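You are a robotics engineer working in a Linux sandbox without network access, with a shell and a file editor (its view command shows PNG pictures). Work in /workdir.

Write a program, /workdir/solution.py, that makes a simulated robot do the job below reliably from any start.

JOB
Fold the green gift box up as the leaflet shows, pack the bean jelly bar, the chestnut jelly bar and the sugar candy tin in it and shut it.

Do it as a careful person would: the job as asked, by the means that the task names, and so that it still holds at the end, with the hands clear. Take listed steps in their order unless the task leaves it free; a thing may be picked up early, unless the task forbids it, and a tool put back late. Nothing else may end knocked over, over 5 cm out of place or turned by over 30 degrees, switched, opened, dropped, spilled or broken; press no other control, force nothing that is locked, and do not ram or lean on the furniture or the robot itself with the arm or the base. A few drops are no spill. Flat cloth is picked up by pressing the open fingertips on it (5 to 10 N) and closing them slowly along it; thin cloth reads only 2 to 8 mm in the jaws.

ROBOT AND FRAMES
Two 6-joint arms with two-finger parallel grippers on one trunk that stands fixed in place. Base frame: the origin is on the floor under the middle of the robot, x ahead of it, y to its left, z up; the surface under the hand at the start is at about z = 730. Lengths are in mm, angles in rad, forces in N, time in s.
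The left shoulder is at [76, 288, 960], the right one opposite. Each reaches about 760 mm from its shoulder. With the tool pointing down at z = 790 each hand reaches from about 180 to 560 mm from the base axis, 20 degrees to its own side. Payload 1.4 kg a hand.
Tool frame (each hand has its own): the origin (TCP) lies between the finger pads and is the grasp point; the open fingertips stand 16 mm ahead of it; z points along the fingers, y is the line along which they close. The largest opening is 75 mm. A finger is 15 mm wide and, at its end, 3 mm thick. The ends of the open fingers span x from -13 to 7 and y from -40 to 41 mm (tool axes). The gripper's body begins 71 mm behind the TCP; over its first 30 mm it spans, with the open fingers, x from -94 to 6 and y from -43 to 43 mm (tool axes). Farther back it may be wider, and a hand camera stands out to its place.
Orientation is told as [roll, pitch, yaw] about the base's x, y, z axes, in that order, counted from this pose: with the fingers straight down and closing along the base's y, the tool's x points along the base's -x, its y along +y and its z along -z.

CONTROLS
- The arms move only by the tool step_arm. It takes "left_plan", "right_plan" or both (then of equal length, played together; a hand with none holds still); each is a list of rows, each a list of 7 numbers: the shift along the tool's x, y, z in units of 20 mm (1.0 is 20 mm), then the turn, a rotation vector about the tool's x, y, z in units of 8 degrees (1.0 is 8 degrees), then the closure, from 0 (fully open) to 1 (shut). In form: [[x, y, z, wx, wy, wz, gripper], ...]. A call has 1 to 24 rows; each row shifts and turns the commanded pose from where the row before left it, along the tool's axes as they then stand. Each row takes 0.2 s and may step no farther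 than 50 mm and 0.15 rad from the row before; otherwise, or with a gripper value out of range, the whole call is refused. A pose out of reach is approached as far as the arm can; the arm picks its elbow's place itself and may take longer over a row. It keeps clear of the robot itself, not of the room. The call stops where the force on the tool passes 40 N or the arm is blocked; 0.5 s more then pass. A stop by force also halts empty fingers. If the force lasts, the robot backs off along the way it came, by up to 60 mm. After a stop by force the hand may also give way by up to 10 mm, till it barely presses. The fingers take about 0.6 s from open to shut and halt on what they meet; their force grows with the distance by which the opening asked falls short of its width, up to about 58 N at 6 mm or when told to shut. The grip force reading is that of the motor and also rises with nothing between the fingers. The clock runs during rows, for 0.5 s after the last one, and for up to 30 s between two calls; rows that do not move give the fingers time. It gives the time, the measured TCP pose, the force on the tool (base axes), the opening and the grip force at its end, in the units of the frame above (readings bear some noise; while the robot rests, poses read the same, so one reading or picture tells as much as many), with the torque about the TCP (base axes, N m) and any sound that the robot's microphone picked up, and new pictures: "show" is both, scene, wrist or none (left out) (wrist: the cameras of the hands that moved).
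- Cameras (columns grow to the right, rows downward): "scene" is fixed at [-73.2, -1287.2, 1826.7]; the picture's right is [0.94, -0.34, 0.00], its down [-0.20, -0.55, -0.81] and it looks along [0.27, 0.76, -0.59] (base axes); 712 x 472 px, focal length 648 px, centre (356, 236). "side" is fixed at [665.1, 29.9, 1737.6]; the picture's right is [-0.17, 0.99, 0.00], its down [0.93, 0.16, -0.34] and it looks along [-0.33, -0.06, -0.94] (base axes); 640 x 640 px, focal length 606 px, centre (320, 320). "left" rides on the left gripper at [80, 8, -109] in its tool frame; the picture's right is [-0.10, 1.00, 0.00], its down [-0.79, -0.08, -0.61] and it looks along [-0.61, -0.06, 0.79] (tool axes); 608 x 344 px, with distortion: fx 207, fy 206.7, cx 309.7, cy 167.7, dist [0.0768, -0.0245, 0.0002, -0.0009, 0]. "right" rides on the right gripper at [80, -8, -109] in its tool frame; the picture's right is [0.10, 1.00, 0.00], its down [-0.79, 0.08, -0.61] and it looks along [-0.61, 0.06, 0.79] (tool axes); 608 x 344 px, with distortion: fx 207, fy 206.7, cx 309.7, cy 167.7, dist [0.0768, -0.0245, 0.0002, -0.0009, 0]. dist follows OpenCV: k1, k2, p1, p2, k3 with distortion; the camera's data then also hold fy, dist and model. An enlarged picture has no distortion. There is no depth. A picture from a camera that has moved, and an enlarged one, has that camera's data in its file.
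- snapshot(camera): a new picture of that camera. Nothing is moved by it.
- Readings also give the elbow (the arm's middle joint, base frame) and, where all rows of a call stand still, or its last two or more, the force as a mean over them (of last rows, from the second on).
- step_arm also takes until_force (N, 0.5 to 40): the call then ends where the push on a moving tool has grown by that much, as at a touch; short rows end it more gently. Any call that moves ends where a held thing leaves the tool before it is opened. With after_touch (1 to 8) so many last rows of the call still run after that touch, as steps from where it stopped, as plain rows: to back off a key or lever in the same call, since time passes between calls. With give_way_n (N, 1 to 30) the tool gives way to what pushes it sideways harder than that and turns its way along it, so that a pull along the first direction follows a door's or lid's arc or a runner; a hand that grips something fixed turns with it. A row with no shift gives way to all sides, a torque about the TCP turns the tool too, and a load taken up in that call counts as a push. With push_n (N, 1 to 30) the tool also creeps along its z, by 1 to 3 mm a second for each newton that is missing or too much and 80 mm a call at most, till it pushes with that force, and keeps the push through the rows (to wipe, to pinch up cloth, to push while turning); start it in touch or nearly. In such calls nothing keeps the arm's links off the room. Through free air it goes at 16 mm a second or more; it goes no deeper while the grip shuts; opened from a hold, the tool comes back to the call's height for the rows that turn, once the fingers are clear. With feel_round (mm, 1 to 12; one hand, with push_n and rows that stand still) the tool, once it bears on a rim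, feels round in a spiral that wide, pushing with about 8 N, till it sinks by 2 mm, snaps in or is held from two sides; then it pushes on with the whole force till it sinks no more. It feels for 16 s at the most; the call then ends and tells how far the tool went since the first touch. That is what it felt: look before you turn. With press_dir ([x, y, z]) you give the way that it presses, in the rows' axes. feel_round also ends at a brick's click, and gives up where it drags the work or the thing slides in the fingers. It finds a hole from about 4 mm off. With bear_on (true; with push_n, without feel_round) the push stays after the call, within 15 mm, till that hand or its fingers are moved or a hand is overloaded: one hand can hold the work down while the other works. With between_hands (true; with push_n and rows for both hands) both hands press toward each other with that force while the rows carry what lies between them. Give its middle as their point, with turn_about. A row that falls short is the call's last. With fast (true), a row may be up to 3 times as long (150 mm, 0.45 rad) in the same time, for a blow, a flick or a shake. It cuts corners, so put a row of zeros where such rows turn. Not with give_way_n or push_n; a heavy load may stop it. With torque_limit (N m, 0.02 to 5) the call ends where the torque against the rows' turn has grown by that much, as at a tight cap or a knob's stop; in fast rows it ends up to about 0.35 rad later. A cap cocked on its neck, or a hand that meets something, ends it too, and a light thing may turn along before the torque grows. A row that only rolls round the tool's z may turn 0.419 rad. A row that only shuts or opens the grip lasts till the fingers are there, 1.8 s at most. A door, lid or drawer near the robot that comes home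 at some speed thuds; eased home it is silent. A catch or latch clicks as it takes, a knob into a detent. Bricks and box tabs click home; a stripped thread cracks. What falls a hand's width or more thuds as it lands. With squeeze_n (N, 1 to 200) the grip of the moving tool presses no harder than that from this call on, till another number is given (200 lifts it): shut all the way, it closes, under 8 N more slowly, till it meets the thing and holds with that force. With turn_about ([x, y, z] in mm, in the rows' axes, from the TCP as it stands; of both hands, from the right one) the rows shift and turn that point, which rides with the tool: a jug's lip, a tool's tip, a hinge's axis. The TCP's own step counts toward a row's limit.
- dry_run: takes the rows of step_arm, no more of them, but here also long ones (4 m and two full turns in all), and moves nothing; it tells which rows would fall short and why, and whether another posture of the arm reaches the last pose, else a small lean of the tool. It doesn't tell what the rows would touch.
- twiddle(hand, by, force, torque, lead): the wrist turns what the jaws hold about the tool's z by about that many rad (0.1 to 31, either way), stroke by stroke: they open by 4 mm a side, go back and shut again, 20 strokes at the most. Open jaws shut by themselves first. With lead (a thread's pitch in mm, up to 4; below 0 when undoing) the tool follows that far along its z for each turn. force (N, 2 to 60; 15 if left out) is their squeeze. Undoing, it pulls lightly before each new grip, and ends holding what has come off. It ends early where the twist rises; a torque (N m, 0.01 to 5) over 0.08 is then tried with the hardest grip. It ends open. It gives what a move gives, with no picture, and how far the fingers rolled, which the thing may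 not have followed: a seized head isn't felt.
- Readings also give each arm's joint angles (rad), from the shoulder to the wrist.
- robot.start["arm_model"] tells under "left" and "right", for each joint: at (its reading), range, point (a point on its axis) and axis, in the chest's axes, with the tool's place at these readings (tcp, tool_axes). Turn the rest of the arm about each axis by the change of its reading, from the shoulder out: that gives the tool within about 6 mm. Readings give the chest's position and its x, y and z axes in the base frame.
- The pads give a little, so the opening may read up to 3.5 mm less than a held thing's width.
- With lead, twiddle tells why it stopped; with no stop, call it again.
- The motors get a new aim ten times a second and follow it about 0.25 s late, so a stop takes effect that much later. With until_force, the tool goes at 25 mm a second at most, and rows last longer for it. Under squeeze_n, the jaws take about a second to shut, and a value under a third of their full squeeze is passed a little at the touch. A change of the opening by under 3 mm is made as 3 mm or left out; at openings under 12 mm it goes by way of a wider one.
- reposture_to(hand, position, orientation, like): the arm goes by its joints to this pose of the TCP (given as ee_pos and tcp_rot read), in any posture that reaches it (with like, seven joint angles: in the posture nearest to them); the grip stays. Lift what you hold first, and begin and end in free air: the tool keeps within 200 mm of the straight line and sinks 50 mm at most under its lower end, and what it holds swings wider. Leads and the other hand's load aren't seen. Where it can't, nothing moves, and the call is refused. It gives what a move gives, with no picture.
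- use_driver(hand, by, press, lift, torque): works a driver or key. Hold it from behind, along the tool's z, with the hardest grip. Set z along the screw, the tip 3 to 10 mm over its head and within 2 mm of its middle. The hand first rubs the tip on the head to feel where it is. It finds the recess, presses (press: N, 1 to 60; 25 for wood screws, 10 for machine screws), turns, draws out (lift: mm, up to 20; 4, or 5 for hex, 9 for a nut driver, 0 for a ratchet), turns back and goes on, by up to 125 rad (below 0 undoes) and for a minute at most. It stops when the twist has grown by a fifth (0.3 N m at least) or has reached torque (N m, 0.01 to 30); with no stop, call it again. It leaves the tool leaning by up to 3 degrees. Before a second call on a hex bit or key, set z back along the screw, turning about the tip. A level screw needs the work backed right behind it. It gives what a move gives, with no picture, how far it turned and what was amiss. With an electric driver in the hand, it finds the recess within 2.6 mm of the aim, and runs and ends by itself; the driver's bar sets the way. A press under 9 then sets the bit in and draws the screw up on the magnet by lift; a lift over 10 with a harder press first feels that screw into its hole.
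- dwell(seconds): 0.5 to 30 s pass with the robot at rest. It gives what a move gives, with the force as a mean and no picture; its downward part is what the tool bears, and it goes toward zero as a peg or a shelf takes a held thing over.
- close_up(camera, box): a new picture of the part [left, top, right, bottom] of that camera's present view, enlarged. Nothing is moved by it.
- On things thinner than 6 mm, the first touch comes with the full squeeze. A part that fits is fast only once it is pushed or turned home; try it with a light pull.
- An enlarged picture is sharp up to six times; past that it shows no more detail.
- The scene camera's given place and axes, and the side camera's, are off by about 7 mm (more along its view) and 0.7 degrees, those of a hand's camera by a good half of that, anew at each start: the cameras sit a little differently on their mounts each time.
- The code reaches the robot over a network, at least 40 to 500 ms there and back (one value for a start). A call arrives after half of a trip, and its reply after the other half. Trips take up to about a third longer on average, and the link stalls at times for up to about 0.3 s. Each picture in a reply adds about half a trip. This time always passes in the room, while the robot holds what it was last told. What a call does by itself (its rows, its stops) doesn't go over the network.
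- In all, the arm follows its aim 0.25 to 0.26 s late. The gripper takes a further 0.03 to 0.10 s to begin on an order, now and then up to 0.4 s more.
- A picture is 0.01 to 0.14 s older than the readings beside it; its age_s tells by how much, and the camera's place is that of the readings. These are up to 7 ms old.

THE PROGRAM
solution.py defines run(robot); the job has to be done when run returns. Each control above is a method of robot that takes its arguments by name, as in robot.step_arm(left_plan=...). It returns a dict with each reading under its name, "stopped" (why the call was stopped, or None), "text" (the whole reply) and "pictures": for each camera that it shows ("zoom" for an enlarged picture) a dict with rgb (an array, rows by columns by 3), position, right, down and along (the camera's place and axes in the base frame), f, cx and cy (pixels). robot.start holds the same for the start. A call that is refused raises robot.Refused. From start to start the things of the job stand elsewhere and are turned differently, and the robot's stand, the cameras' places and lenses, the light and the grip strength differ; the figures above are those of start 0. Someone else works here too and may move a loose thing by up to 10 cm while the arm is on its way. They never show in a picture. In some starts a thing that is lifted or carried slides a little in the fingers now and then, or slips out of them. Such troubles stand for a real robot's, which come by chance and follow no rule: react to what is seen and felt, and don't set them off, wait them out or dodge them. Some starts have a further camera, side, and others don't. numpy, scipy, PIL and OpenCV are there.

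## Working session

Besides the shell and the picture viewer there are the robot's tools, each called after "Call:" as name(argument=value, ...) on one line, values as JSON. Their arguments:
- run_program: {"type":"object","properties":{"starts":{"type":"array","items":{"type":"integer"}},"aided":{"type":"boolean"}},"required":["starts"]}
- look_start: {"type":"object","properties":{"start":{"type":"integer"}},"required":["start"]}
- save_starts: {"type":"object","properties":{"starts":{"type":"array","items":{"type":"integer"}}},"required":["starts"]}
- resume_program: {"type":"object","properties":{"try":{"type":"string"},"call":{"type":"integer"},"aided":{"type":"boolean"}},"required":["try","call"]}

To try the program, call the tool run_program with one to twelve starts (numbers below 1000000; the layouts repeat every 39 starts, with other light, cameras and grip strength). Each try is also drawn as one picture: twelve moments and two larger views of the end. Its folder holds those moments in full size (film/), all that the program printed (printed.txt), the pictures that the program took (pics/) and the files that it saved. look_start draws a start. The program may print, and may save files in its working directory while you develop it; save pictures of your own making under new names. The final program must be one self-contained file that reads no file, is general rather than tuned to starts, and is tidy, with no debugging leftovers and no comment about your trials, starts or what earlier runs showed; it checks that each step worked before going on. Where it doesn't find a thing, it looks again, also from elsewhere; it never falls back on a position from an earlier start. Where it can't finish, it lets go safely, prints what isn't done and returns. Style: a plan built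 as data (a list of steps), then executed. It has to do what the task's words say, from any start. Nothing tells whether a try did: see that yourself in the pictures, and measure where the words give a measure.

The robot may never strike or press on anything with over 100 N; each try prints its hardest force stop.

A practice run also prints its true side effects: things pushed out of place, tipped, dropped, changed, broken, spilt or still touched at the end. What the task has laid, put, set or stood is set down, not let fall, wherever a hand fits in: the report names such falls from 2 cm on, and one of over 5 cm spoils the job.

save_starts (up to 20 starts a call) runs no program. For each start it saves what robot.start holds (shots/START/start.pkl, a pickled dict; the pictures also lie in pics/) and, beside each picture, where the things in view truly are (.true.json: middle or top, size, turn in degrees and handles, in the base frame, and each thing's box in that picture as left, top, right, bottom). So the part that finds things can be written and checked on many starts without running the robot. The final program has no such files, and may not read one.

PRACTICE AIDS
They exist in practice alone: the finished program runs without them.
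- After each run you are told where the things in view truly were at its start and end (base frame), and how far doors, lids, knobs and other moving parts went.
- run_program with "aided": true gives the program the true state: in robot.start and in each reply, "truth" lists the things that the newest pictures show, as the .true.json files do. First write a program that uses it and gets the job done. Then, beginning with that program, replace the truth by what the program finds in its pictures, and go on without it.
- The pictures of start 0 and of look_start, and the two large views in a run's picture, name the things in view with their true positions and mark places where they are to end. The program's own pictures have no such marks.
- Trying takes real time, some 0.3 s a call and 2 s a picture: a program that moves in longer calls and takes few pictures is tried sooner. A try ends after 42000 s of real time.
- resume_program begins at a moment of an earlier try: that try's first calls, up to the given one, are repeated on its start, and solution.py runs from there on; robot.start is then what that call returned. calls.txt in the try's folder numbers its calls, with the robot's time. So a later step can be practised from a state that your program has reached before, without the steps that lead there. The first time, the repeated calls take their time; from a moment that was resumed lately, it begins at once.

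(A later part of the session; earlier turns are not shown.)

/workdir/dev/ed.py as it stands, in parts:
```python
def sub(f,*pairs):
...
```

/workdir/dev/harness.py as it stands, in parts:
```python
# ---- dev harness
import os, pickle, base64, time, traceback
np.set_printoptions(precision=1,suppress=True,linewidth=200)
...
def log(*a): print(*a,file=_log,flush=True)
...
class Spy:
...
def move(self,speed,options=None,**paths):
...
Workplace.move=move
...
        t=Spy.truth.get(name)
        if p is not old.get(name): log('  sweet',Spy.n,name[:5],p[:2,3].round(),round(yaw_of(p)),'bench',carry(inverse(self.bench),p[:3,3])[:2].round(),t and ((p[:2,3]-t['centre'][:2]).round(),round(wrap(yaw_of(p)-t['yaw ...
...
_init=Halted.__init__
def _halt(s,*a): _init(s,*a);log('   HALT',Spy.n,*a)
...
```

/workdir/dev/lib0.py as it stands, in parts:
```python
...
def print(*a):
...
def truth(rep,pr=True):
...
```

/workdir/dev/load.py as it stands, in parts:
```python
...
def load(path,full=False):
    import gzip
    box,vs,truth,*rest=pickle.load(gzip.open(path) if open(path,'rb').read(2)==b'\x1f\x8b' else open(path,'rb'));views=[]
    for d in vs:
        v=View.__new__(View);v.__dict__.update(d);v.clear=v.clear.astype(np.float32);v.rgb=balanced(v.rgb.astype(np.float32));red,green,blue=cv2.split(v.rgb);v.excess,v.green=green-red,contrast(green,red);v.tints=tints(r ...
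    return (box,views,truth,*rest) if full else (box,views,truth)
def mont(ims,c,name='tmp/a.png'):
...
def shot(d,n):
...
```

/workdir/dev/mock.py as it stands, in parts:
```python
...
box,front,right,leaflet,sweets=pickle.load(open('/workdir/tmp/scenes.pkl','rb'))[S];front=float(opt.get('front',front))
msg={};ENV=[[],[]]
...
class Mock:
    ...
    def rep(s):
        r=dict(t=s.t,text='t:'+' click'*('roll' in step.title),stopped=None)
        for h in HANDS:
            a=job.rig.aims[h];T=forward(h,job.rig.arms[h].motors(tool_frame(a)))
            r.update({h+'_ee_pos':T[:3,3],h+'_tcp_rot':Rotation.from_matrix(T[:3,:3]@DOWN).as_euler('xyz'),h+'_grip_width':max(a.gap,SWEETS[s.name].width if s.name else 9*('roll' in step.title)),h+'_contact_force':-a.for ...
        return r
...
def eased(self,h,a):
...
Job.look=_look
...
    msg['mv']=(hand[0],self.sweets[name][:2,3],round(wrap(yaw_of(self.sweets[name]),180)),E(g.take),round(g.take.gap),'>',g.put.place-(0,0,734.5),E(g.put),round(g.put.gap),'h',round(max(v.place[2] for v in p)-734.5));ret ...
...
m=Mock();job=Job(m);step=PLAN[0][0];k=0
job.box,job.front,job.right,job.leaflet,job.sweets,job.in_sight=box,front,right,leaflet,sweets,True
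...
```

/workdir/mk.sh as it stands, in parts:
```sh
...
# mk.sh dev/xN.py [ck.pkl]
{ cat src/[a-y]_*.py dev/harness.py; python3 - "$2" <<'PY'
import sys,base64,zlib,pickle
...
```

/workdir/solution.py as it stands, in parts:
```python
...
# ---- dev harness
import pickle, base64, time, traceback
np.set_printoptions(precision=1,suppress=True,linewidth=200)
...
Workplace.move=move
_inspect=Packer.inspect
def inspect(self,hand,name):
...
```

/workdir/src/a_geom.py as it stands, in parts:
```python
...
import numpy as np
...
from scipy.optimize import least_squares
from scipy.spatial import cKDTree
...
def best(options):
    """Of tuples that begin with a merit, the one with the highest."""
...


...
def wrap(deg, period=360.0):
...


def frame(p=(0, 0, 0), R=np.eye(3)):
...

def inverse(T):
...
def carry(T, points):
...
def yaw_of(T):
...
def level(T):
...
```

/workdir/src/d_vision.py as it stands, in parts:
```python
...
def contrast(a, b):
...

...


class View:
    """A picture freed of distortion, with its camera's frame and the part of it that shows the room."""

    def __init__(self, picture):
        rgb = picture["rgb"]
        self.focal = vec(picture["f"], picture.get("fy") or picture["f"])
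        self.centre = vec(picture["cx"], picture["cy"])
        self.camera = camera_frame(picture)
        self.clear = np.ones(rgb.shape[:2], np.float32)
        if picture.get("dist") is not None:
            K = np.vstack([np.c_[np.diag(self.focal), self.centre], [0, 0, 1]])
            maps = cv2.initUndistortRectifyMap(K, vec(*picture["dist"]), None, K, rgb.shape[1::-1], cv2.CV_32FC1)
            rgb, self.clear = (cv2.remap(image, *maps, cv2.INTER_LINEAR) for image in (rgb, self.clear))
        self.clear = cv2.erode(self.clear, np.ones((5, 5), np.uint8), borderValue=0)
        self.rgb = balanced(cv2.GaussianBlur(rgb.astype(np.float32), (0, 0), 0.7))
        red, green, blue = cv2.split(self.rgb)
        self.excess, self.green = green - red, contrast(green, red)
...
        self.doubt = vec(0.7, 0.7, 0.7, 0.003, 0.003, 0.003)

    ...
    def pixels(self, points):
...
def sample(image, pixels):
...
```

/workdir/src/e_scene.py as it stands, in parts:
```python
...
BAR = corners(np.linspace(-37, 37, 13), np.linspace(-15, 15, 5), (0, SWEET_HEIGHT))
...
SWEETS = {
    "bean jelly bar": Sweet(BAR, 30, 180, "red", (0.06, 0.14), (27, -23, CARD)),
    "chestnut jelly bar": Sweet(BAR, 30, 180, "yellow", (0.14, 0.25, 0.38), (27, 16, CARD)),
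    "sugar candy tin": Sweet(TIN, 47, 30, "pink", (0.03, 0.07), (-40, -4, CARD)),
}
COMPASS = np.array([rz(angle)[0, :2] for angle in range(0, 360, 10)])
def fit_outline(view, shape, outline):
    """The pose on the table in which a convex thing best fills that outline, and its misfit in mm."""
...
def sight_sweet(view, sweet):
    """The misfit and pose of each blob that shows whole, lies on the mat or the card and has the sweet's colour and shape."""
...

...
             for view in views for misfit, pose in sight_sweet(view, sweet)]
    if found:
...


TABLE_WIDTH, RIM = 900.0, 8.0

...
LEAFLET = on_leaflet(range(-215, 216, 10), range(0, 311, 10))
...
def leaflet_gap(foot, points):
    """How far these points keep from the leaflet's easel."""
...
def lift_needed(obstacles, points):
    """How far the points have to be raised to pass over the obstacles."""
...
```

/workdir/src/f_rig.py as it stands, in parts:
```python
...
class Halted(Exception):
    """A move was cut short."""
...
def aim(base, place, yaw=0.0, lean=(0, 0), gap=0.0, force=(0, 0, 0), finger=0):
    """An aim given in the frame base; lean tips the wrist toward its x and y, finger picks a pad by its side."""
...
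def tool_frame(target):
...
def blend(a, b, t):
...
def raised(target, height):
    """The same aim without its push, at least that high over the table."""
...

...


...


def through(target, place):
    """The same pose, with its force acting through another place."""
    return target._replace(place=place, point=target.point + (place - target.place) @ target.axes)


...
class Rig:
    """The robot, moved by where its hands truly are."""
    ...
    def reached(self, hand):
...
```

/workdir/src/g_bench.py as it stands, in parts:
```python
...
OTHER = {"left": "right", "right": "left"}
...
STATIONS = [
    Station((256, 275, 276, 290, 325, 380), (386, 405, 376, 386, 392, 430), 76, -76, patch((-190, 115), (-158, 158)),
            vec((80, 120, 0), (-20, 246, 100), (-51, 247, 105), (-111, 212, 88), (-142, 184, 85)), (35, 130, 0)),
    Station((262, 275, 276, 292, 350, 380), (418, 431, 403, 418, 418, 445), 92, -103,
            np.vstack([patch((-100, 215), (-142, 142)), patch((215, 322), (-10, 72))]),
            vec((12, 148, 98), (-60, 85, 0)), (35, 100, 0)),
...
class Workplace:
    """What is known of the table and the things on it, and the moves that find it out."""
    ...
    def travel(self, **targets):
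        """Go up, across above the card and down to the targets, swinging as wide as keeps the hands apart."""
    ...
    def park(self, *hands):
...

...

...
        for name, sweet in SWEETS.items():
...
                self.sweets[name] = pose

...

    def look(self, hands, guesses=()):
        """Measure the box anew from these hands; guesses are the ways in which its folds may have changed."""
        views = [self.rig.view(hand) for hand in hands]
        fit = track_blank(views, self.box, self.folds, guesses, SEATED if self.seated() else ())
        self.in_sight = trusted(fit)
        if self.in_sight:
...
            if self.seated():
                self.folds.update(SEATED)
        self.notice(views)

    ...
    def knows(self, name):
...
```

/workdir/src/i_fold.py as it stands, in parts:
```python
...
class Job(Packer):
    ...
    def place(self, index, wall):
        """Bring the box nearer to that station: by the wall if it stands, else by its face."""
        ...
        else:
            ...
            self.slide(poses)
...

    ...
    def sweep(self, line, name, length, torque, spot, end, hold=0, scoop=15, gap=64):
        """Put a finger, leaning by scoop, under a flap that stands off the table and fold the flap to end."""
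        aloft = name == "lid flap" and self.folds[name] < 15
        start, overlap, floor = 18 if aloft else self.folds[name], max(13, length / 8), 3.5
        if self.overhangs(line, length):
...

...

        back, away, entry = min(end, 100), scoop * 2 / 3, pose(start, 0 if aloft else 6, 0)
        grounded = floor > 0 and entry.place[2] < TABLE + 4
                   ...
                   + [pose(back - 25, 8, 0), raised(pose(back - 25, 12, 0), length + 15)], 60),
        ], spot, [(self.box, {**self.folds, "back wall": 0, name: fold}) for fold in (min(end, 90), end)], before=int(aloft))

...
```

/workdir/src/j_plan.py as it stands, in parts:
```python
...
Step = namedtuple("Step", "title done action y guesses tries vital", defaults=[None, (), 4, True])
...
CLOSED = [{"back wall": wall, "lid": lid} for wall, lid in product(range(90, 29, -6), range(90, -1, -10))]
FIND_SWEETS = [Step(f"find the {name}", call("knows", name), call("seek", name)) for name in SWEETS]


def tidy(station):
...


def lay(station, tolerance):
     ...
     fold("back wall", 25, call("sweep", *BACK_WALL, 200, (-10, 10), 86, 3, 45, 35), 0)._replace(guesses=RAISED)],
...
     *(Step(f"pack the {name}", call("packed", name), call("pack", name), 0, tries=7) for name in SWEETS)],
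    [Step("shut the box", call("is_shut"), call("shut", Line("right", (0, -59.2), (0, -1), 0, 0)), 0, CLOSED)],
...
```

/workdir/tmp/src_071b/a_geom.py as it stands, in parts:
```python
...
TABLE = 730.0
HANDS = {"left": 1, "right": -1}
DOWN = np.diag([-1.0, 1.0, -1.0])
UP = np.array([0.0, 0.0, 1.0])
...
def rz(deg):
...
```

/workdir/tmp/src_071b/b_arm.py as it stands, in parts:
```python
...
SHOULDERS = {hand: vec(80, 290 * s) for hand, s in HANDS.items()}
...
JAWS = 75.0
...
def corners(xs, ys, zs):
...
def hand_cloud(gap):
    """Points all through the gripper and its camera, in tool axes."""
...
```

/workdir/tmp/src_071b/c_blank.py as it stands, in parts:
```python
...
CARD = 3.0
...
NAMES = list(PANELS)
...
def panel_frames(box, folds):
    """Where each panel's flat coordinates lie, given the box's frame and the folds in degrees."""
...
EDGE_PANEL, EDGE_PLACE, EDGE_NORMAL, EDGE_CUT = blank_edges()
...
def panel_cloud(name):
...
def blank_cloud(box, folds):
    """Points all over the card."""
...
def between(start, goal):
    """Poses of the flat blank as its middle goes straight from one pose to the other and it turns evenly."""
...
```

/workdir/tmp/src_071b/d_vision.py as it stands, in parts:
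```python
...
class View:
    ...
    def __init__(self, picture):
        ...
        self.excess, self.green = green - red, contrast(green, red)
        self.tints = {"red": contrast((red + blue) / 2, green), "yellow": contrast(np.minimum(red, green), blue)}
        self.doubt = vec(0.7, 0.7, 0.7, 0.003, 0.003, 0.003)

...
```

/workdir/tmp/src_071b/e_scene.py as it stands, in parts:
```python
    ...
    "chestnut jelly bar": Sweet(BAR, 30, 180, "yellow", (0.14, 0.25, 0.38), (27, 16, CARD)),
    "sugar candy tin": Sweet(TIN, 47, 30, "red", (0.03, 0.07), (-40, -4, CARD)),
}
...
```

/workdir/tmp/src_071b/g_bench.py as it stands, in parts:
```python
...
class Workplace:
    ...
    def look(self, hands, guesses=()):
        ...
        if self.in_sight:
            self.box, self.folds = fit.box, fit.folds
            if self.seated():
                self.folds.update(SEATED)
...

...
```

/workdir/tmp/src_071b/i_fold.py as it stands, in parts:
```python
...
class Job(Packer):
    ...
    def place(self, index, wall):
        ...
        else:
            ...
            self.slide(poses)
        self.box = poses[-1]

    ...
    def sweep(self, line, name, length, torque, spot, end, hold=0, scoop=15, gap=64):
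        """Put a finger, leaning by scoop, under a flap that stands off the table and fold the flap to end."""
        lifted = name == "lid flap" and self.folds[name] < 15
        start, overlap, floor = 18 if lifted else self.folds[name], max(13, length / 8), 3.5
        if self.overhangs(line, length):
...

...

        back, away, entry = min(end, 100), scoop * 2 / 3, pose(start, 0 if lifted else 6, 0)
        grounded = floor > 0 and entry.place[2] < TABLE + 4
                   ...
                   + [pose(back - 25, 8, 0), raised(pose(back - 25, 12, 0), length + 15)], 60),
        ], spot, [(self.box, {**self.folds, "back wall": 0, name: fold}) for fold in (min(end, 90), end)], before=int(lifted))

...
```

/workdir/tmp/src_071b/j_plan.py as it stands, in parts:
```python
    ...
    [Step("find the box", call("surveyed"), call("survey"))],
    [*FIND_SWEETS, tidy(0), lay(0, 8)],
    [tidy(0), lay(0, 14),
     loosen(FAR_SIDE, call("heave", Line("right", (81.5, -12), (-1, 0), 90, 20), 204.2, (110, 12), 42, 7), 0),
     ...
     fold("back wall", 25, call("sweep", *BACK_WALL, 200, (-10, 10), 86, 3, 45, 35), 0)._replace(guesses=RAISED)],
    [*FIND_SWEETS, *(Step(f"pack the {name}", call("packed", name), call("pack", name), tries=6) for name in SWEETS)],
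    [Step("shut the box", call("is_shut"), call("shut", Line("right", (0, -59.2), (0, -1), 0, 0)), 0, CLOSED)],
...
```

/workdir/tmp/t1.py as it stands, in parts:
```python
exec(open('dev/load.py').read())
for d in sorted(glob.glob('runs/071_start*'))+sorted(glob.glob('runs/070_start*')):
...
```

```bash
cd /workdir; cp -r src tmp/src_071b; cat > src/h_pack.py <<'E'
# ---------------------------------------------------------------- moving the sweets

SQUEEZE = 4.5
# The aims with which the jaws take a sweet and set it down, and where the sweet lies in the tool's frame between them.
Grasp = namedtuple("Grasp", "take put held")


def holding(pose, gap, pitch, offset):
    """The aim with which the jaws stand astride a sweet."""
    return aim(pose, (offset - 3, 0, 4.5), 0, (pitch, 0), gap)


def stretch(hand, places):
    """By how much these places lie outside the part of the table that the hand reaches with ease."""
    return np.maximum(np.linalg.norm(places[..., :2] - SHOULDERS[hand], axis=-1) - 440, 295 - places[..., 0]).clip(0)


def spacing(things, places):
    """How far each place keeps from the points of the things, seen from above."""
    return cKDTree(np.vstack(things)[:, :2]).query(places[:, :2])[0]


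class Packer(Workplace):
    def others(self, name):
        return [carry(pose, SWEETS[other].shape) for other, pose in self.sweets.items() if other != name]

    def obstacles(self, name):
        """Points over the card and the other sweets."""
        return np.vstack([blank_cloud(self.box, self.folds), *self.others(name)])

    def grasp(self, hand, name, goal, period):
        """The easiest way to take a sweet and to set it down at the goal, turned by any multiple of period."""
        sweet, obstacles = SWEETS[name], self.obstacles(name)
        tree = cKDTree(obstacles[obstacles[:, 2] > TABLE + 2 * CARD])
        offsets, twists = ((0, -20, 20), (0, -20, 20, -40, 40)) if sweet.shape is BAR else ([0], [0])

        def merit(pose, angle, play, hold, twist=0):
            target = holding(pose @ frame(R=rz(angle + twist)), sweet.width + play + abs(twist) / 2, *hold)
            points = carry(tool_frame(target), hand_cloud(target.gap))
            room = min(self.rig.room(hand, raised(target, height)) for height in (0, 55))
            clear = min(2 * tree.query(points, distance_upper_bound=9)[0].min() - 6, leaflet_gap(self.leaflet, points) - 10)
            return min(2 * room, clear, 8) - abs(twist) / 4 + play / 8 - abs(wrap(yaw_of(pose) + angle)) / 60, target

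        def pair(hold):
            take = best(merit(self.sweets[name], angle, play, hold, twist) for angle in range(0, 360, sweet.period)
                        for play, twist in [(12, 0), *product([24], twists)])
            put = best(merit(goal, angle, play, hold) for angle in range(0, 360, period) for play in (7, 16))
            return take[0] + put[0] - abs(hold[0]) / 8 - abs(hold[1]) / 4, take[1], put[1], hold

        _, take, put, hold = best(map(pair, product((0, -12, -24, -36, 15, 28), offsets)))
        return Grasp(self.rig.eased(hand, take), self.rig.eased(hand, put), inverse(tool_frame(holding(frame(), 0, *hold))))

    def approach(self, hand, name, goal, period):
        """Bring the hand over a sweet and look again, till it lies as it was last seen."""
        self.park(OTHER[hand])
        grasp = self.grasp(hand, name, goal, period)
        for _ in range(4):
            above = raised(grasp.take, 65)
            self.travel(**{hand: above._replace(gap=JAWS)})
            del self.sweets[name]
            self.notice([self.rig.view(hand)])
            if not self.knows(name):
                break
            grasp = self.grasp(hand, name, goal, period)
            if np.linalg.norm((grasp.take.place - above.place)[:2]) < 25 and np.abs(grasp.take.axes - above.axes).max() < 0.6:
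                return grasp
        raise Halted(f"the {name} is not where it was")

    def passage(self, hand, name, grasp):
        """The lowest way over the table on which a held sweet and the hand pass all else."""
        sweet, obstacles = SWEETS[name], self.obstacles(name)
        load = np.vstack([hand_cloud(sweet.width), carry(grasp.held, sweet.shape)])
        vias = [self.rig.eased(hand, blend(grasp.take, grasp.put, t)._replace(gap=0)) for t in np.linspace(0, 1, 14)]
        lifts = maximum_filter1d([lift_needed(obstacles, carry(tool_frame(via), load)) for via in vias], 5)
        return [self.rig.eased(hand, lifted(via, lift + 13)) for via, lift in zip(vias, lifts)]

    def fetch(self, hand, name, grasp):
        """Take a sweet lightly and carry it to above its goal; returns the way that it went."""
        take, width, path = grasp.take, SWEETS[name].width, self.passage(hand, name, grasp)
        wide, shut = (lifted(take, gap / 2 * abs(take.axes[2, 1])) for gap in (take.gap, width))
        self.move(70, **{hand: [raised(take, 55), raised(take, 30), wide]})
        self.move(40, {"squeeze_n": SQUEEZE}, **{hand: [shut._replace(gap=0)] * 6})
        if not 12 < self.rig.gap(hand) < width + 4:
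            raise Halted(f"the {name} is not in the jaws")
        self.move(100, {"carrying": True}, **{hand: path})
        return path

    def lower(self, hand, put):
        """Bring a held sweet down till it bears on something; returns whether it went all the way."""
        self.move(45, {"carrying": True}, **{hand: [put._replace(gap=0), put._replace(gap=0, force=-1.5 * UP)]})
        return self.rig.reached(hand).place[2] < put.place[2] + 7

    def release(self, hand, name, put, held):
        """Let go of a sweet that stands on its ground, rise and see how it lies."""
        self.move(60, **{hand: [put] * 3})
        self.sweets[name] = tool_frame(put) @ held
        self.move(80, {"squeeze_n": 200}, **{hand: [self.rig.eased(hand, raised(put, height)._replace(gap=gap))
                                                    for height, gap in ((55, put.gap), (80, JAWS))]})
        self.notice([self.rig.view(hand)], name)

    def working_area(self, first):
        """The table's points that the card and the fingers need from that station on."""
        poses = [level(self.box)] + self.stations[first:]
        return ([blank_cloud(pose, self.folds) for leg in zip(poses, poses[1:]) for pose in between(*leg)]
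                + [carry(pose, station.area) for pose, station in zip(poses[1:], STATIONS[first:])])

    def uneven_area(self):
        """The points of the card on which no sweet may wait: its rim, its floor and all that stands up."""
        frames, card = panel_frames(self.box, self.folds), blank_cloud(self.box, self.folds)
        rim = [carry(frames[NAMES[panel]], (*place, 0)) for panel, place in zip(EDGE_PANEL[EDGE_CUT], EDGE_PLACE[EDGE_CUT])]
        return rim + [carry(self.box, panel_cloud("floor")), card[card[:, 2] > TABLE + 2 * CARD]]

    def handy(self, name):
        return stretch("left", self.sweets[name][:3, 3]) < 25

    def lies_ready(self, name, first):
        """Whether that sweet lies handy for the left hand, and out of the way from that station on."""
        return self.handy(name) and spacing(self.working_area(first), carry(self.sweets[name], SWEETS[name].shape)).min() > 12

    def set_aside(self, name, first):
        """Move a sweet to the nearest free place that is handy for the left hand; the right hand only passes it on."""
        place, radius = self.sweets[name][:3, 3], np.linalg.norm(SWEETS[name].shape[:, :2], axis=1).max()
        left, right = (np.linalg.norm(place[:2] - SHOULDERS[hand]) for hand in HANDS)
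        hand, area = ("left", self.working_area(first)) if left < max(right, 485) else ("right", self.uneven_area())
        spots = corners(np.arange(self.front + radius + 15, 640, 8),
                        np.arange(self.right + radius + 15, self.right + TABLE_WIDTH - 60, 8), [TABLE])
        easel = [] if self.leaflet is None else [carry(self.leaflet, LEAFLET - (30, 0, 0))]
        free = spacing(area + self.others(name) + easel, spots) - radius
        strain = np.maximum(stretch(hand, spots), stretch("left", spots))
        spot = spots[np.argmax(15 * np.minimum(free, 28) - strain ** 2 / 4 - np.linalg.norm(spots - place, axis=1))]
        grasp = self.approach(hand, name, frame(spot + self.ground(spot) * UP), 30)
        self.fetch(hand, name, grasp)
        self.lower(hand, grasp.put)
        self.release(hand, name, grasp.put, grasp.held)

    def pack(self, name):
        """Set a sweet in its berth, measuring the box once more from above it; take it back if something is in the way."""
        if not self.handy(name):
            return self.set_aside(name, -1)
        hand, sweet, bench = "left", SWEETS[name], self.bench
        grasp = self.approach(hand, name, bench @ frame(sweet.berth), sweet.period)
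        if not self.packed(name):
            path = self.fetch(hand, name, grasp)
            self.look([hand])
            above, put = (moved(self.bench @ inverse(bench), target) for target in (path[-1], grasp.put))
            self.move(60, {"carrying": True}, **{hand: [above]})
            if not self.lower(hand, put):
                put = grasp.take
                self.move(100, {"carrying": True}, **{hand: [above] + path[::-1]})
                self.lower(hand, put)
            self.release(hand, name, put, grasp.held)

    def packed(self, name):
        """Whether that sweet was last seen within a few mm of its berth."""
        sweet = SWEETS[name]
        spread = np.abs(carry(inverse(self.bench) @ self.sweets[name], sweet.shape) - sweet.berth).max(0)
        return ((spread - sweet.shape.max(0))[:2] < (7, 5.5)).all()


E
python3 - <<'E'
exec(open('dev/ed.py').read())
sub('a','from scipy.optimize','from scipy.ndimage import maximum_filter1d\nfrom scipy.optimize')
sub('f','''def through(''','''def lifted(target, height):
    return target._replace(place=target.place + height * UP)


def moved(motion, target):
    return target._replace(place=carry(motion, target.place), axes=motion[:3, :3] @ target.axes)


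def through(''')
sub('d','''        self.tints = {"red": contrast((red + blue) / 2, green), "yellow": contrast(np.minimum(red, green), blue)}
''','''        self.tints = tints(red, green, blue)
''','''class View:''','''def tints(red, green, blue):
    """How strongly each pixel has the colours of the sweets."""
    ruddy, bluish = contrast((red + blue) / 2, green), cv2.GaussianBlur(blue - green - 0.28 * (red - green), (0, 0), 1.5) > 0
    return {"red": ruddy * ~bluish, "pink": ruddy * bluish, "yellow": contrast(np.minimum(red, green), blue)}


class View:''')
sub('e','30, "red", (0.03','30, "pink", (0.03',
('def find_sweet(','TABLE_WIDTH, RIM'),'''def find_sweet(views, sweet, ground):
    """The sweet's pose as the views show it best, or None; ground tells how high a thing lies at a place."""
    found = [(-misfit - np.linalg.norm(pose[:3, 3] - view.camera[:3, 3]) / 100, pose, view.camera[:3, 3] - pose[:3, 3])
             for view in views for misfit, pose in sight_sweet(view, sweet)]
    if found:
        _, pose, to_camera = best(found)
        return frame(ground(pose[:3, 3]) * to_camera / to_camera[2]) @ pose


''')
sub('g',('    def notice(','    def look('),'''    def ground(self, place):
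        """How high over the table a thing lies at that place: on the card or beside it."""
        return CARD * (np.linalg.norm(blank_cloud(level(self.box), self.folds) - place, axis=1).min() < 5)

    def notice(self, views, nearby=None):
        """Note the sweets that these views show in new places; the one that is nearby is seen well enough for any change."""
        for name, sweet in SWEETS.items():
            pose = find_sweet(views, sweet, self.ground)
            if pose is not None and (name == nearby or not self.knows(name) or np.linalg.norm((pose - self.sweets[name])[:2, 3]) > 15):
                self.sweets[name] = pose

    def note_box(self, box):
        """Note that the box has gone there, with the sweets that lie on it."""
        motion, self.box = level(box) @ inverse(level(self.box)), box
        self.sweets.update({name: motion @ pose for name, pose in self.sweets.items() if pose[2, 3] > TABLE + CARD / 2})

''','''            self.box, self.folds = fit.box, fit.folds
''','''            self.note_box(fit.box)
            self.folds = fit.folds
''')
sub('i','        self.box = poses[-1]','        self.note_box(poses[-1])')
s=open('src/i_fold.py').read().replace('lifted = name ==','aloft = name ==').replace('18 if lifted else','18 if aloft else').replace('0 if lifted else','0 if aloft else').replace('int(lifted)','int(aloft)');open('src/i_fold.py','w').write(s)
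s=open('src/j_plan.py').read()
s=s.replace('FIND_SWEETS = [Step(f"find the {name}", call("knows", name), call("seek", name)) for name in SWEETS]\n','')
s=s.replace('''def tidy(station):
    return Step("move the sweets out of the way", call("way_clear", station), call("set_aside", station), tries=8, vital=False)
''','''FIND_SWEETS = [Step(f"find the {name}", call("knows", name), call("seek", name)) for name in SWEETS]


def tidy(station):
    return FIND_SWEETS + [Step(f"set the {name} aside", call("lies_ready", name, station), call("set_aside", name, station),
                               tries=5, vital=False) for name in SWEETS]
''').replace('[*FIND_SWEETS, tidy(0)','[tidy(0)').replace('[tidy(','[*tidy(').replace(')]\n\n\nFIND_SW',')]\nFIND_SW')
s=s.replace('''[*FIND_SWEETS, *(Step(f"pack the {name}", call("packed", name), call("pack", name), tries=6) for name in SWEETS)]''','''[*FIND_SWEETS, lay(2, 22),
     *(Step(f"pack the {name}", call("packed", name), call("pack", name), 0, tries=7) for name in SWEETS)]''')
open('src/j_plan.py','w').write(s)
s=open('dev/load.py').read()
s=s.replace("v.tints={'red':contrast((red+blue)/2,green),'yellow':contrast(np.minimum(red,green),blue)}","v.tints=tints(red,green,blue)");open('dev/load.py','w').write(s)
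s=open('dev/mock.py').read()
a=s.index('_tr=Packer.transfer');b=s.index('m=Mock()')
s=s[:a]+'''_fe=Packer.fetch;_re=Packer.release;_ap=Packer.approach;KEEP={}
def approach(self,hand,name,*a): KEEP.update(self.sweets);return _ap(self,hand,name,*a)
def fetch(self,hand,name,g):
    m.name=name;p=_fe(self,hand,name,g);E=lambda a:np.degrees(Rotation.from_matrix(a.axes@DOWN).as_euler('XYZ'))
    msg['mv']=(hand[0],self.sweets[name][:2,3],round(wrap(yaw_of(self.sweets[name]),180)),E(g.take),round(g.take.gap),'>',g.put.place-(0,0,734.5),E(g.put),round(g.put.gap),'h',round(max(v.place[2] for v in p)-734.5));return p
def release(self,*a): _re(self,*a);m.name=None
def notice(self,*a):
    for n,p in KEEP.items(): self.sweets.setdefault(n,p)
Packer.approach,Packer.fetch,Packer.release,Packer.notice=approach,fetch,release,notice;Rig.view=lambda *a:0
'''+s[b:]
s=s.replace("SWEETS[s.name].width if s.name else 0)","SWEETS[s.name].width if s.name else 9*('roll' in step.title))")
open('dev/mock.py','w').write(s)
s=open('dev/harness.py').read()
a=s.index('_inspect=Packer.inspect');b=s.index('_init=Halted')
s=s[:a]+'''_notice=Workplace.notice
def notice(self,views,nearby=None):
    old=dict(self.sweets);_notice(self,views,nearby)
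    if len(views)==1 and not os.path.exists(f'look_{Spy.n:03d}.jpg'): cv2.imwrite(f'look_{Spy.n:03d}.jpg',np.clip(views[0].rgb[...,::-1],0,255).astype(np.uint8))
    for name,p in self.sweets.items():
        t=Spy.truth.get(name)
        if p is not old.get(name): log('  sweet',Spy.n,name[:5],p[:2,3].round(),round(yaw_of(p)),'bench',carry(inverse(self.bench),p[:3,3])[:2].round(),t and ((p[:2,3]-t['centre'][:2]).round(),round(wrap(yaw_of(p)-t['yaw'],180)),t['tilt'],t['centre'][2]))
        elif name==nearby: log('  sweet',Spy.n,name[:5],'UNSEEN')
Workplace.notice=notice
'''+s[b:]
s=s.replace('import pickle, base64','import os, pickle, base64')
open('dev/harness.py','w').write(s)
E
cat dev/ed.py; grep -n "TABLE_WIDTH, RIM\|def look\|def find_sweet" src/*.py
(for s in 0 2 3 4 5 7; do python3 dev/mock.py $s last=1; done > tmp/m1.txt 2>&1 &  for s in 9 10 11 13 16 18; do python3 dev/mock.py $s last=1; done > tmp/m2.txt 2>&1; wait); cat tmp/m1.txt tmp/m2.txt
```

```text
def sub(f,*pairs):
    import glob
    p=glob.glob(f'/workdir/src/{f}*.py')[0] if '/' not in f else '/workdir/'+f;s=open(p).read()
    for a,b in zip(pairs[::2],pairs[1::2]):
        if isinstance(a,tuple):
            assert s.count(a[0])==1,(s.count(a[0]),a[0]);i=s.index(a[0]);j=s.index(a[1],i+1) if a[1] else len(s);s=s[:i]+b+s[j:]
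        else:
            assert s.count(a)==1,(s.count(a),a);s=s.replace(a,b)
    open(p,'w').write(s)
src/e_scene.py:50:def find_sweet(views, sweet, ground):
src/e_scene.py:59:TABLE_WIDTH, RIM = 900.0, 8.0
src/g_bench.py:159:    def look(self, hands, guesses=()):
== 0 front 266.0 stations [array([396.,  76.]), array([422.,  92.]), array([422.,  92.])]
set the bean jelly bar t22 cpu2 {mv: (l [330 121] -29 [ -0  0 -29] 54 > [326 329  0] [-0 0 0] 46 h 13)}
set the chestnut jelly t47 cpu2 {mv: (l [416 88] 88 [ -0  0 -92] 54 > [438 353  0] [-0 0 0] 46 h 13)}
set the sugar candy ti t73 cpu1 {mv: (r [ 476 -327] -21 [-0 0 9] 71 > [302 -8  0] [-0 0 0] 63 h 14)}
set the sugar candy ti t101 cpu1 {mv: (l [304 -8] 0 [-0 0 0] 71 > [310 392  0] [-0 0 0] 63 h 31)}
t 136
== 2 front 154.0 stations [array([351.,  76.]), array([418.,  92.]), array([418.,  92.])]
set the bean jelly bar t23 cpu2 {mv: (l [242 275] -22 [ 11 26 -25] 54 > [286 421  0] [-0 28 0] 46 h 13)}
set the sugar candy ti t48 cpu1 {mv: (l [ 247 -147] -16 [-12 -3 -76] 71 > [279 306  0] [10 -6 61] 63 h 24)}
t 65
== 3 front 302.0 stations [array([388.,  76.]), array([418.,  92.]), array([418.,  92.])]
set the bean jelly bar t23 cpu2 {mv: (l [452 251] -31 [ -0  0 -31] 54 > [410 349  0] [-0 0 0] 46 h 13)}
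set the chestnut jelly t47 cpu2 {mv: (l [578 278] -90 [-0 0 90] 54 > [514 365  0] [-0 0 0] 46 h 13)}
set the sugar candy ti t70 cpu1 {mv: (r [ 453 -110] -17 [-0 0 13] 71 > [338 -68  0] [-0 0 0] 63 h 13)}
set the sugar candy ti t98 cpu1 {mv: (l [340 -68] 0 [-0 0 0] 71 > [338 404  0] [-0 0 0] 63 h 14)}
t 115
== 4 front 186.0 stations [array([386.,  76.]), array([418.,  92.]), array([418.,  92.])]
set the bean jelly bar t26 cpu2 {mv: (l [290 17] -63 [ -0  0 -63] 54 > [294 321  0] [-0 0 0] 46 h 13)}
set the chestnut jelly t46 cpu2 {mv: (l [407 241] -51 [ -0  0 -51] 54 > [406 353  0] [-0 0 0] 46 h 13)}
set the sugar candy ti t76 cpu1 {mv: (l [ 265 -148] 42 [ -0  0 -108] 71 > [294 392  0] [-0 0 0] 63 h 31)}
t 96
== 5 front 294.0 stations [array([387.,  76.]), array([418.,  92.]), array([418.,  92.])]
set the chestnut jelly t24 cpu2 {mv: (l [532 248] -55 [ -0  0 -55] 54 > [498 421  0] [-0 0 0] 46 h 31)}
set the sugar candy ti t48 cpu1 {mv: (r [ 545 -151] -22 [ -0  0 -52] 71 > [330 -4  3] [-0 0 0] 63 h 15)}
set the sugar candy ti t76 cpu1 {mv: (l [332 -4] 0 [-0 0 0] 71 > [330 316  0] [-0 0 0] 63 h 15)}
t 108
== 7 front 202.0 stations [array([386.,  76.]), array([418.,  92.]), array([418.,  92.])]
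set the bean jelly bar t28 cpu2 {mv: (l [511 124] 68 [-0 0 68] 54 > [454 361  0] [-0 0 0] 46 h 13)}
set the chestnut jelly t52 cpu2 {mv: (l [281 44] 16 [-4 14 17] 54 > [294 321  0] [-0 15 0] 46 h 13)}
set the sugar candy ti t78 cpu1 {mv: (r [ 308 -317] 36 [-0 0 6] 71 > [342 64  0] [-0 0 0] 63 h 14)}
set the sugar candy ti t106 cpu1 {mv: (l [344 64] 0 [-0 0 0] 71 > [366 376  0] [-0 0 0] 63 h 31)}
t 127
== 9 front 130.0 stations [array([382.,  11.]), array([414.,  92.]), array([418.,  92.])]
set the bean jelly bar t23 cpu2 {lsweet: (1) mv: (l [195 269] -25 [ 3 33 -6] 64 > [314 373  0] [-0 28 0] 46 h 32)}
set the chestnut jelly t42 cpu2 {mv: (l [306 262] -43 [ -0  0 -43] 54 > [302 293  0] [-0 0 0] 46 h 13)}
set the sugar candy ti t64 cpu1 {mv: (r [ 313 -154] -34 [-0 0 -4] 71 > [366  4  3] [-0 0 0] 63 h 15)}
set the sugar candy ti t91 cpu1 {mv: (l [368  4] 0 [-0 0 0] 71 > [430 292  0] [-0 0 0] 63 h 15)}
t 124
== 10 front 358.0 stations [array([415.,  76.]), array([425.,  92.]), array([425.,  92.])]
set the bean jelly bar t24 cpu2 {mv: (l [508 284] -82 [ -0  0 -82] 54 > [498 365  0] [-0 0 0] 46 h 13)}
set the chestnut jelly t45 cpu2 {mv: (l [601 258] 74 [ 20 -14 56] 64 > [490 453  0] [ -0 -24  0] 46 h 32)}
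set the sugar candy ti t68 cpu1 {mv: (r [ 518 -166] -59 [-0 0 1] 71 > [394 36  3] [-0 0 0] 63 h 15)}
set the sugar candy ti t96 cpu1 {mv: (l [396 36] 0 [-0 0 0] 71 > [394 324  0] [-0 0 0] 63 h 15)}
t 129
== 11 front 150.0 stations [array([351.,  76.]), array([409.,  92.]), array([418.,  92.])]
set the bean jelly bar t24 cpu2 {mv: (l [414 216] 71 [-0 0 71] 54 > [370 349  0] [-0 0 0] 46 h 13)}
set the chestnut jelly t44 cpu2 {mv: (l [215 100] 12 [-6 27 14] 54 > [292 308  0] [ 15 24 -33] 46 h 15)}
set the sugar candy ti t71 cpu1 {mv: (r [ 247 -331] 42 [-0 0 72] 71 > [298 84  0] [-0 0 0] 63 h 17)}
set the sugar candy ti t99 cpu1 {mv: (l [300 84] 0 [-0 0 0] 71 > [290 388  0] [-0 0 0] 63 h 31)}
t 131
== 13 front 194.0 stations [array([386.,  76.]), array([418.,  92.]), array([418.,  92.])]
set the sugar candy ti t23 cpu1 {mv: (r [445 -83] -8 [-0 0 -8] 71 > [358 -56  0] [-0 0 0] 63 h 13)}
set the sugar candy ti t51 cpu1 {mv: (l [360 -56] 0 [-0 0 0] 71 > [406 336  0] [-0 0 0] 63 h 14)}
t 68
== 16 front 158.0 stations [array([386., -54.]), array([418.,  92.]), array([398.,  70.])]
set the bean jelly bar t23 cpu2 {mv: (l [241 302] -31 [ 15 24 -34] 54 > [290 305  0] [-0 28 0] 46 h 14)}
set the sugar candy ti t45 cpu1 {mv: (r [ 350 -218] 16 [ -0  0 -14] 71 > [426  0  3] [-0 0 0] 63 h 15)}
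set the sugar candy ti t73 cpu1 {lleaf: (12) mv: (l [428  0] 0 [-0 0 0] 71 > [394 296  0] [-0 0 0] 63 h 15)}
t 90
== 18 front 346.0 stations [array([407.,  76.]), array([418.,  92.]), array([418.,  92.])]
set the bean jelly bar t24 cpu2 {mv: (l [633 344] 52 [ 30 -21 58] 54 > [446 377  0] [ -0 -36  0] 46 h 33)}
set the sugar candy ti t49 cpu1 {mv: (l [410  6] -54 [-0 0 6] 71 > [382 320  0] [-0 0 0] 63 h 14)}
lay the box within rea t69 cpu0 {reased: (-10 [ 26 87 14 66 14 -27] npfloat64(4510))}
t 69
```

```bash
cd /workdir; python3 - <<'E'
exec(open('dev/ed.py').read())
sub('h','''    return np.maximum(np.linalg.norm(places[..., :2] - SHOULDERS[hand], axis=-1) - 440, 295 - places[..., 0]).clip(0)
''','''    x, y, _ = places.T
    return np.clip([np.linalg.norm(places[..., :2] - SHOULDERS[hand], axis=-1) - 440, 300 - x, -70 - HANDS[hand] * y], 0, None).sum(0)
''','''        left, right = (np.linalg.norm(place[:2] - SHOULDERS[hand]) for hand in HANDS)
''','''        left, right = (stretch(hand, place) for hand in HANDS)
''','left < max(right, 485)','left <= max(right, 35)','min(2 * room, clear, 8)','min(2 * room, 8) + min(clear, 8)',
'[:3, 3]) < 25','[:3, 3]) < 20')
E
cat > tmp/t1.py <<'E'
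exec(open('dev/load.py').read())
G=lambda p:0
for d,n in [('071_start3',370),('071_start3',359),('071_start13',340),('071_start16',405),('071_start3',362),('071_start3',374),('071_start3',377)]:
    v=shot(d,n);print(d,n,[[ (round(m,1),p[:2,3].round()) for m,p in sight_sweet(v,s)] for s in SWEETS.values()])
from collections import defaultdict
R=defaultdict(list)
for f in sorted(glob.glob('runs/069*/*.pkl'))+sorted(glob.glob('runs/071*/v_*.pkl'))[::2]:
    if 'ck_' in f: continue
    box,views,truth=load(f)
    for name,s in SWEETS.items():
        if name not in truth: continue
        g=box[:2,3]-truth['green gift box']['centre'][:2] if '069' in f else 0
        for v in views:
            p=find_sweet([v],s,G);c=np.r_[truth[name]['centre'][:2]+g*np.ones(2),739]
            vis=sample(v.clear,v.pixels(c+corners((-45,0,45),(-45,0,45),[0]))).min()>.99
            if p is not None: R[name].append(np.linalg.norm(p[:2,3]-c[:2]))
            elif vis and np.linalg.norm(c-v.camera[:3,3])<380: R[name].append(np.nan);print('miss',f,name,v.hand)
            if p is not None and R[name][-1]>30: print('bad',f,name,v.hand,p[:2,3],c)
for k,v in R.items(): print(k,len(v),np.isnan(v).sum(),np.nanmedian(v))
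E
(python3 tmp/t1.py > tmp/m1.txt 2>&1; python3 dev/mock.py 9 >> tmp/m1.txt 2>&1 ) & (for s in 10 16; do python3 dev/mock.py $s; done > tmp/m2.txt 2>&1); wait; cut -c1-230 tmp/m1.txt | sed 's/np.float64//g;s/array//g'; cat tmp/m2.txt
```

```text
071_start3 370 [[((1.1), ([444.,  67.]))], [], []]
071_start3 359 [[], [((1.9), ([450., 108.]))], []]
071_start13 340 [[], [], []]
071_start16 405 [[], [], []]
071_start3 362 [[], [], [((1.1), ([ 515., -213.])), ((1.1), ([ 516., -213.]))]]
071_start3 374 [[((1.4), ([442.,  69.]))], [((1.8), ([454., 110.]))], [((0.9), ([384., 102.])), ((0.8), ([384., 102.]))]]
071_start3 377 [[], [], []]
miss runs/069_start10/views.pkl sugar candy tin left
miss runs/069_start13/views.pkl sugar candy tin left
Traceback (most recent call last):
  File "/workdir/tmp/t1.py", line 12, in <module>
    g=box[:2,3]-truth['green gift box']['centre'][:2] if '069' in f else 0
      ~~~^^^^^^
TypeError: 'NoneType' object is not subscriptable
== 9 front 130.0 stations [([382.,  11.]), ([414.,  92.]), ([418.,  92.])]
set the bean jelly bar t23 cpu2 {lsweet: (1) mv: (l [195 269] -25 [ 3 33 -6] 64 > [322 365  0] [-0 28 0] 46 h 32)}
set the chestnut jelly t42 cpu2 {mv: (l [306 262] -43 [ -0  0 -43] 54 > [302 285  0] [-0 0 0] 46 h 13)}
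set the sugar candy ti t64 cpu1 {mv: (r [ 313 -154] -34 [-0 0 -4] 71 > [366  4  3] [-0 0 0] 63 h 15)}
set the sugar candy ti t91 cpu1 {mv: (l [368  4] 0 [-0 0 0] 71 > [430 292  0] [-0 0 0] 63 h 15)}
loosen the left side   t151 cpu1 {skel: (150)}
loosen the right side  t181 cpu1 {skel: (140)}
fold the left front ea t296 cpu1 {lleaf: (13)}
fold the left back ear t357 cpu1 {reased: (-15 [ 29 86 14 84 -3 -15] npfloat64(4200))}
pack the bean jelly ba t809 cpu2 {mv: (l [305 365] 0 [-0 0 0] 54 > [440 67  3] [-0 0 -4] 37 h 56)}
pack the chestnut jell t840 cpu2 {mv: (l [305 285] 0 [-0 0 0] 54 > [443 106  3] [-0 0 -4] 37 h 56)}
pack the sugar candy t t870 cpu2 {mv: (l [432 292] 0 [-0 0 0] 71 > [375 91  3] [-0 0 -4] 63 h 56)}
t 922
== 10 front 358.0 stations [array([415.,  76.]), array([425.,  92.]), array([425.,  92.])]
set the bean jelly bar t24 cpu2 {mv: (l [508 284] -82 [ -0  0 -82] 54 > [498 365  0] [-0 0 0] 46 h 13)}
set the chestnut jelly t45 cpu2 {mv: (l [601 258] 74 [ 20 -14 56] 64 > [490 453  0] [ -0 -24  0] 46 h 32)}
set the sugar candy ti t68 cpu1 {mv: (r [ 518 -166] -59 [-0 0 1] 71 > [394 36  3] [-0 0 0] 63 h 15)}
set the sugar candy ti t96 cpu1 {mv: (l [396 36] 0 [-0 0 0] 71 > [394 324  0] [-0 0 0] 63 h 15)}
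fold the left back ear t336 cpu1 {reased: (-30 [ 33 86 14 84 -3 -19] npfloat64(4530))}
fold the right back ea t366 cpu1 {skel: (149)}
loosen the front wall  t395 cpu1 {skel: (143)}
loosen the back wall   t641 cpu1 {skel: (149)}
pack the bean jelly ba t743 cpu2 {mv: (l [501 365] 0 [-0 0 0] 54 > [443 64  3] [ -0  0 -13] 37 h 56)}
pack the chestnut jell t777 cpu2 {mv: (l [493 453] 0 [-0 0 0] 54 > [452 102  3] [ -0  0 -13] 37 h 56)}
pack the sugar candy t t807 cpu2 {mv: (l [396 324] 0 [-0 0 0] 71 > [382 98  3] [ -0  0 -13] 63 h 56)}
t 861
== 16 front 158.0 stations [array([386., -54.]), array([418.,  92.]), array([398.,  70.])]
set the bean jelly bar t23 cpu2 {mv: (l [241 302] -31 [ 15 24 -34] 54 > [298 305  0] [-0 28 0] 46 h 14) lleaf: (11)}
set the sugar candy ti t45 cpu1 {mv: (r [ 350 -218] 16 [ -0  0 -14] 71 > [426  0  3] [-0 0 0] 63 h 15)}
set the sugar candy ti t73 cpu1 {lleaf: (12) mv: (l [428  0] 0 [-0 0 0] 71 > [394 296  0] [-0 0 0] 63 h 15)}
loosen the right side  t150 cpu1 {leased: (-15 [-38 85 14 83 -8 -39] npfloat64(4420)) skel: (139)}
fold the right front e t294 cpu1 {leased: (-10 [-53 29 125 21  5 111] npfloat64(1700))}
fold the left back ear t325 cpu1 {reased: (-10 [23 86 14 84 -3 -9] npfloat64(4240))}
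pack the bean jelly ba t778 cpu1 {mv: (l [301 305] 0 [-0 0 0] 54 > [424 49  3] [-0 0 5] 37 h 56)}
pack the chestnut jell t812 cpu2 {mv: (l [401 359] 9 [-0 0 9] 54 > [421 88  3] [-0 0 5] 37 h 56) lleaf: (11)}
pack the sugar candy t t842 cpu2 {mv: (l [396 296] 0 [-0 0 0] 71 > [356 62  3] [-0 0 5] 63 h 56)}
t 894
```

```bash
cd /workdir; python3 - <<'E'
exec(open('dev/ed.py').read())
sub('h',('    def set_aside(','    def pack('),'''    def free_place(self, hand, name, area):
        """The nearest place for a sweet that is clear of the area and handy for this hand and the left one."""
        place, radius = self.sweets[name][:3, 3], np.linalg.norm(SWEETS[name].shape[:, :2], axis=1).max()
        spots = corners(np.arange(self.front + radius + 15, 640, 8),
                        np.arange(self.right + radius + 15, self.right + TABLE_WIDTH - 60, 8), [TABLE])
        easel = [] if self.leaflet is None else [carry(self.leaflet, LEAFLET - (30, 0, 0))]
        free = spacing([*area, *self.others(name).values(), *easel], spots) - radius
        strain = np.maximum(stretch(hand, spots), stretch("left", spots))
        spot = spots[np.argmax(15 * np.minimum(free, 28) - strain ** 2 / 4 - np.linalg.norm(spots - place, axis=1))]
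        return frame(spot + self.ground(spot) * UP)

    def set_aside(self, name, first, needed=()):
        """Move a sweet out of the way, or first another that hinders the hand; the right hand only passes it on to the left."""
        left, right = (stretch(hand, self.sweets[name][:3, 3]) for hand in HANDS)
        hand, area = ("left", self.working_area(first)) if left <= max(right, 35) else ("right", self.uneven_area())
        grasp = self.approach(hand, name, self.free_place(hand, name, [*area, *needed]), 30)
        room = carry(tool_frame(grasp.take), hand_cloud(grasp.take.gap))
        for other, points in self.others(name).items():
            if not needed and cKDTree(room).query(points)[0].min() < 5:
                return self.set_aside(other, first, [room])
        self.fetch(hand, name, grasp)
        self.lower(hand, grasp.put)
        self.release(hand, name, grasp.put, grasp.held)

''','''        return [carry(pose, SWEETS[other].shape) for other, pose in self.sweets.items() if other != name]''','''        return {other: carry(pose, SWEETS[other].shape) for other, pose in self.sweets.items() if other != name}''',
'*self.others(name)])','*self.others(name).values()])')
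E
cat > tmp/t2.py <<'E'
exec(open('dev/load.py').read())
ims=[]
for d,n in [('071_start3',370),('071_start3',359),('071_start3',349),('071_start3',374),('071_start13',329)]:
    v=shot(d,n);out=[]
    for s in SWEETS.values():
        im=cv2.resize(np.clip(v.rgb*1.6,0,255).astype(np.uint8),None,fx=3,fy=3)
        for th,col in zip(s.levels,[(255,255,0),(0,255,255),(0,0,255)]):
            mask = cv2.morphologyEx((v.tints[s.tint] > th).astype(np.uint8), cv2.MORPH_CLOSE, np.ones((5, 5)))
            for c in cv2.findContours(mask, cv2.RETR_EXTERNAL, cv2.CHAIN_APPROX_SIMPLE)[0]:
                h=cv2.convexHull(c)
                if cv2.contourArea(h)<120: continue
                o=h[:,0].astype(float);m,p=fit_outline(v,s.shape,o);a=o[(o@COMPASS.T).argmax(0)]+4*COMPASS
                cv2.polylines(im,[c*3+1],True,col)
                if m<6: out.append((s.tint,th,round(m,1),round(float(sample(v.clear,a).min())),round(float(np.median(sample(v.tints['yellow'],a))),2)));cv2.polylines(im,[cv2.convexHull((v.pixels(carry(p,s.shape))*3+1).astype(np.int32))],True,(255,255,255))
        ims.append(im[230:620,780:1200])
    print(d,n,str(out).replace('np.float64',''))
mont(ims,3)
E
python3 tmp/t2.py; python3 dev/mock.py 9 last=1
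```

```text
071_start3 370 [('red', 0.14, (1.1), 1, -0.09), ('yellow', 0.14, (3.9), 0, -0.01), ('yellow', 0.25, (2.4), 0, 0.0), ('pink', 0.03, (4.9), 1, 0.02), ('pink', 0.07, (4.9), 1, 0.02)]
071_start3 359 [('red', 0.06, (0.8), 0, -0.09), ('red', 0.14, (1.0), 0, -0.06), ('yellow', 0.14, (2.6), 1, -0.08), ('yellow', 0.25, (1.9), 1, -0.09), ('yellow', 0.38, (3.0), 1, -0.05)]
071_start3 349 [('red', 0.06, (0.8), 1, -0.11), ('yellow', 0.14, (1.0), 1, 0.0), ('yellow', 0.25, (1.6), 1, 0.01), ('yellow', 0.38, (2.4), 1, 0.06)]
071_start3 374 [('red', 0.06, (3.3), 1, -0.11), ('red', 0.14, (1.4), 1, -0.11), ('yellow', 0.14, (2.2), 1, -0.1), ('yellow', 0.25, (1.8), 1, -0.08), ('yellow', 0.38, (3.1), 1, -0.08), ('pink', 0.03, (0.9), 1, -0.13), ('pink', 0.07, (0.8), 1, -0.13)]
071_start13 329 [('red', 0.06, (1.2), 0, -0.1), ('red', 0.14, (1.0), 0, -0.08), ('yellow', 0.14, (1.7), 1, -0.11), ('yellow', 0.25, (1.1), 1, -0.11), ('yellow', 0.38, (5.1), 1, -0.09)]
== 9 front 130.0 stations [array([382.,  11.]), array([414.,  92.]), array([418.,  92.])]
set the bean jelly bar t26 cpu4 {mv: (l [306 262] -43 [ -0  0 -43] 54 > [310 389  0] [-0 0 0] 46 h 13)}
set the bean jelly bar t45 cpu2 {mv: (l [195 269] -25 [ 3 33 -6] 64 > [314 293  0] [-0 28 0] 46 h 15)}
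set the sugar candy ti t67 cpu1 {mv: (r [ 313 -154] -34 [-0 0 -4] 71 > [366  4  3] [-0 0 0] 63 h 15)}
set the sugar candy ti t94 cpu1 {mv: (l [368  4] 0 [-0 0 0] 71 > [430 292  0] [-0 0 0] 63 h 15)}
t 127
```

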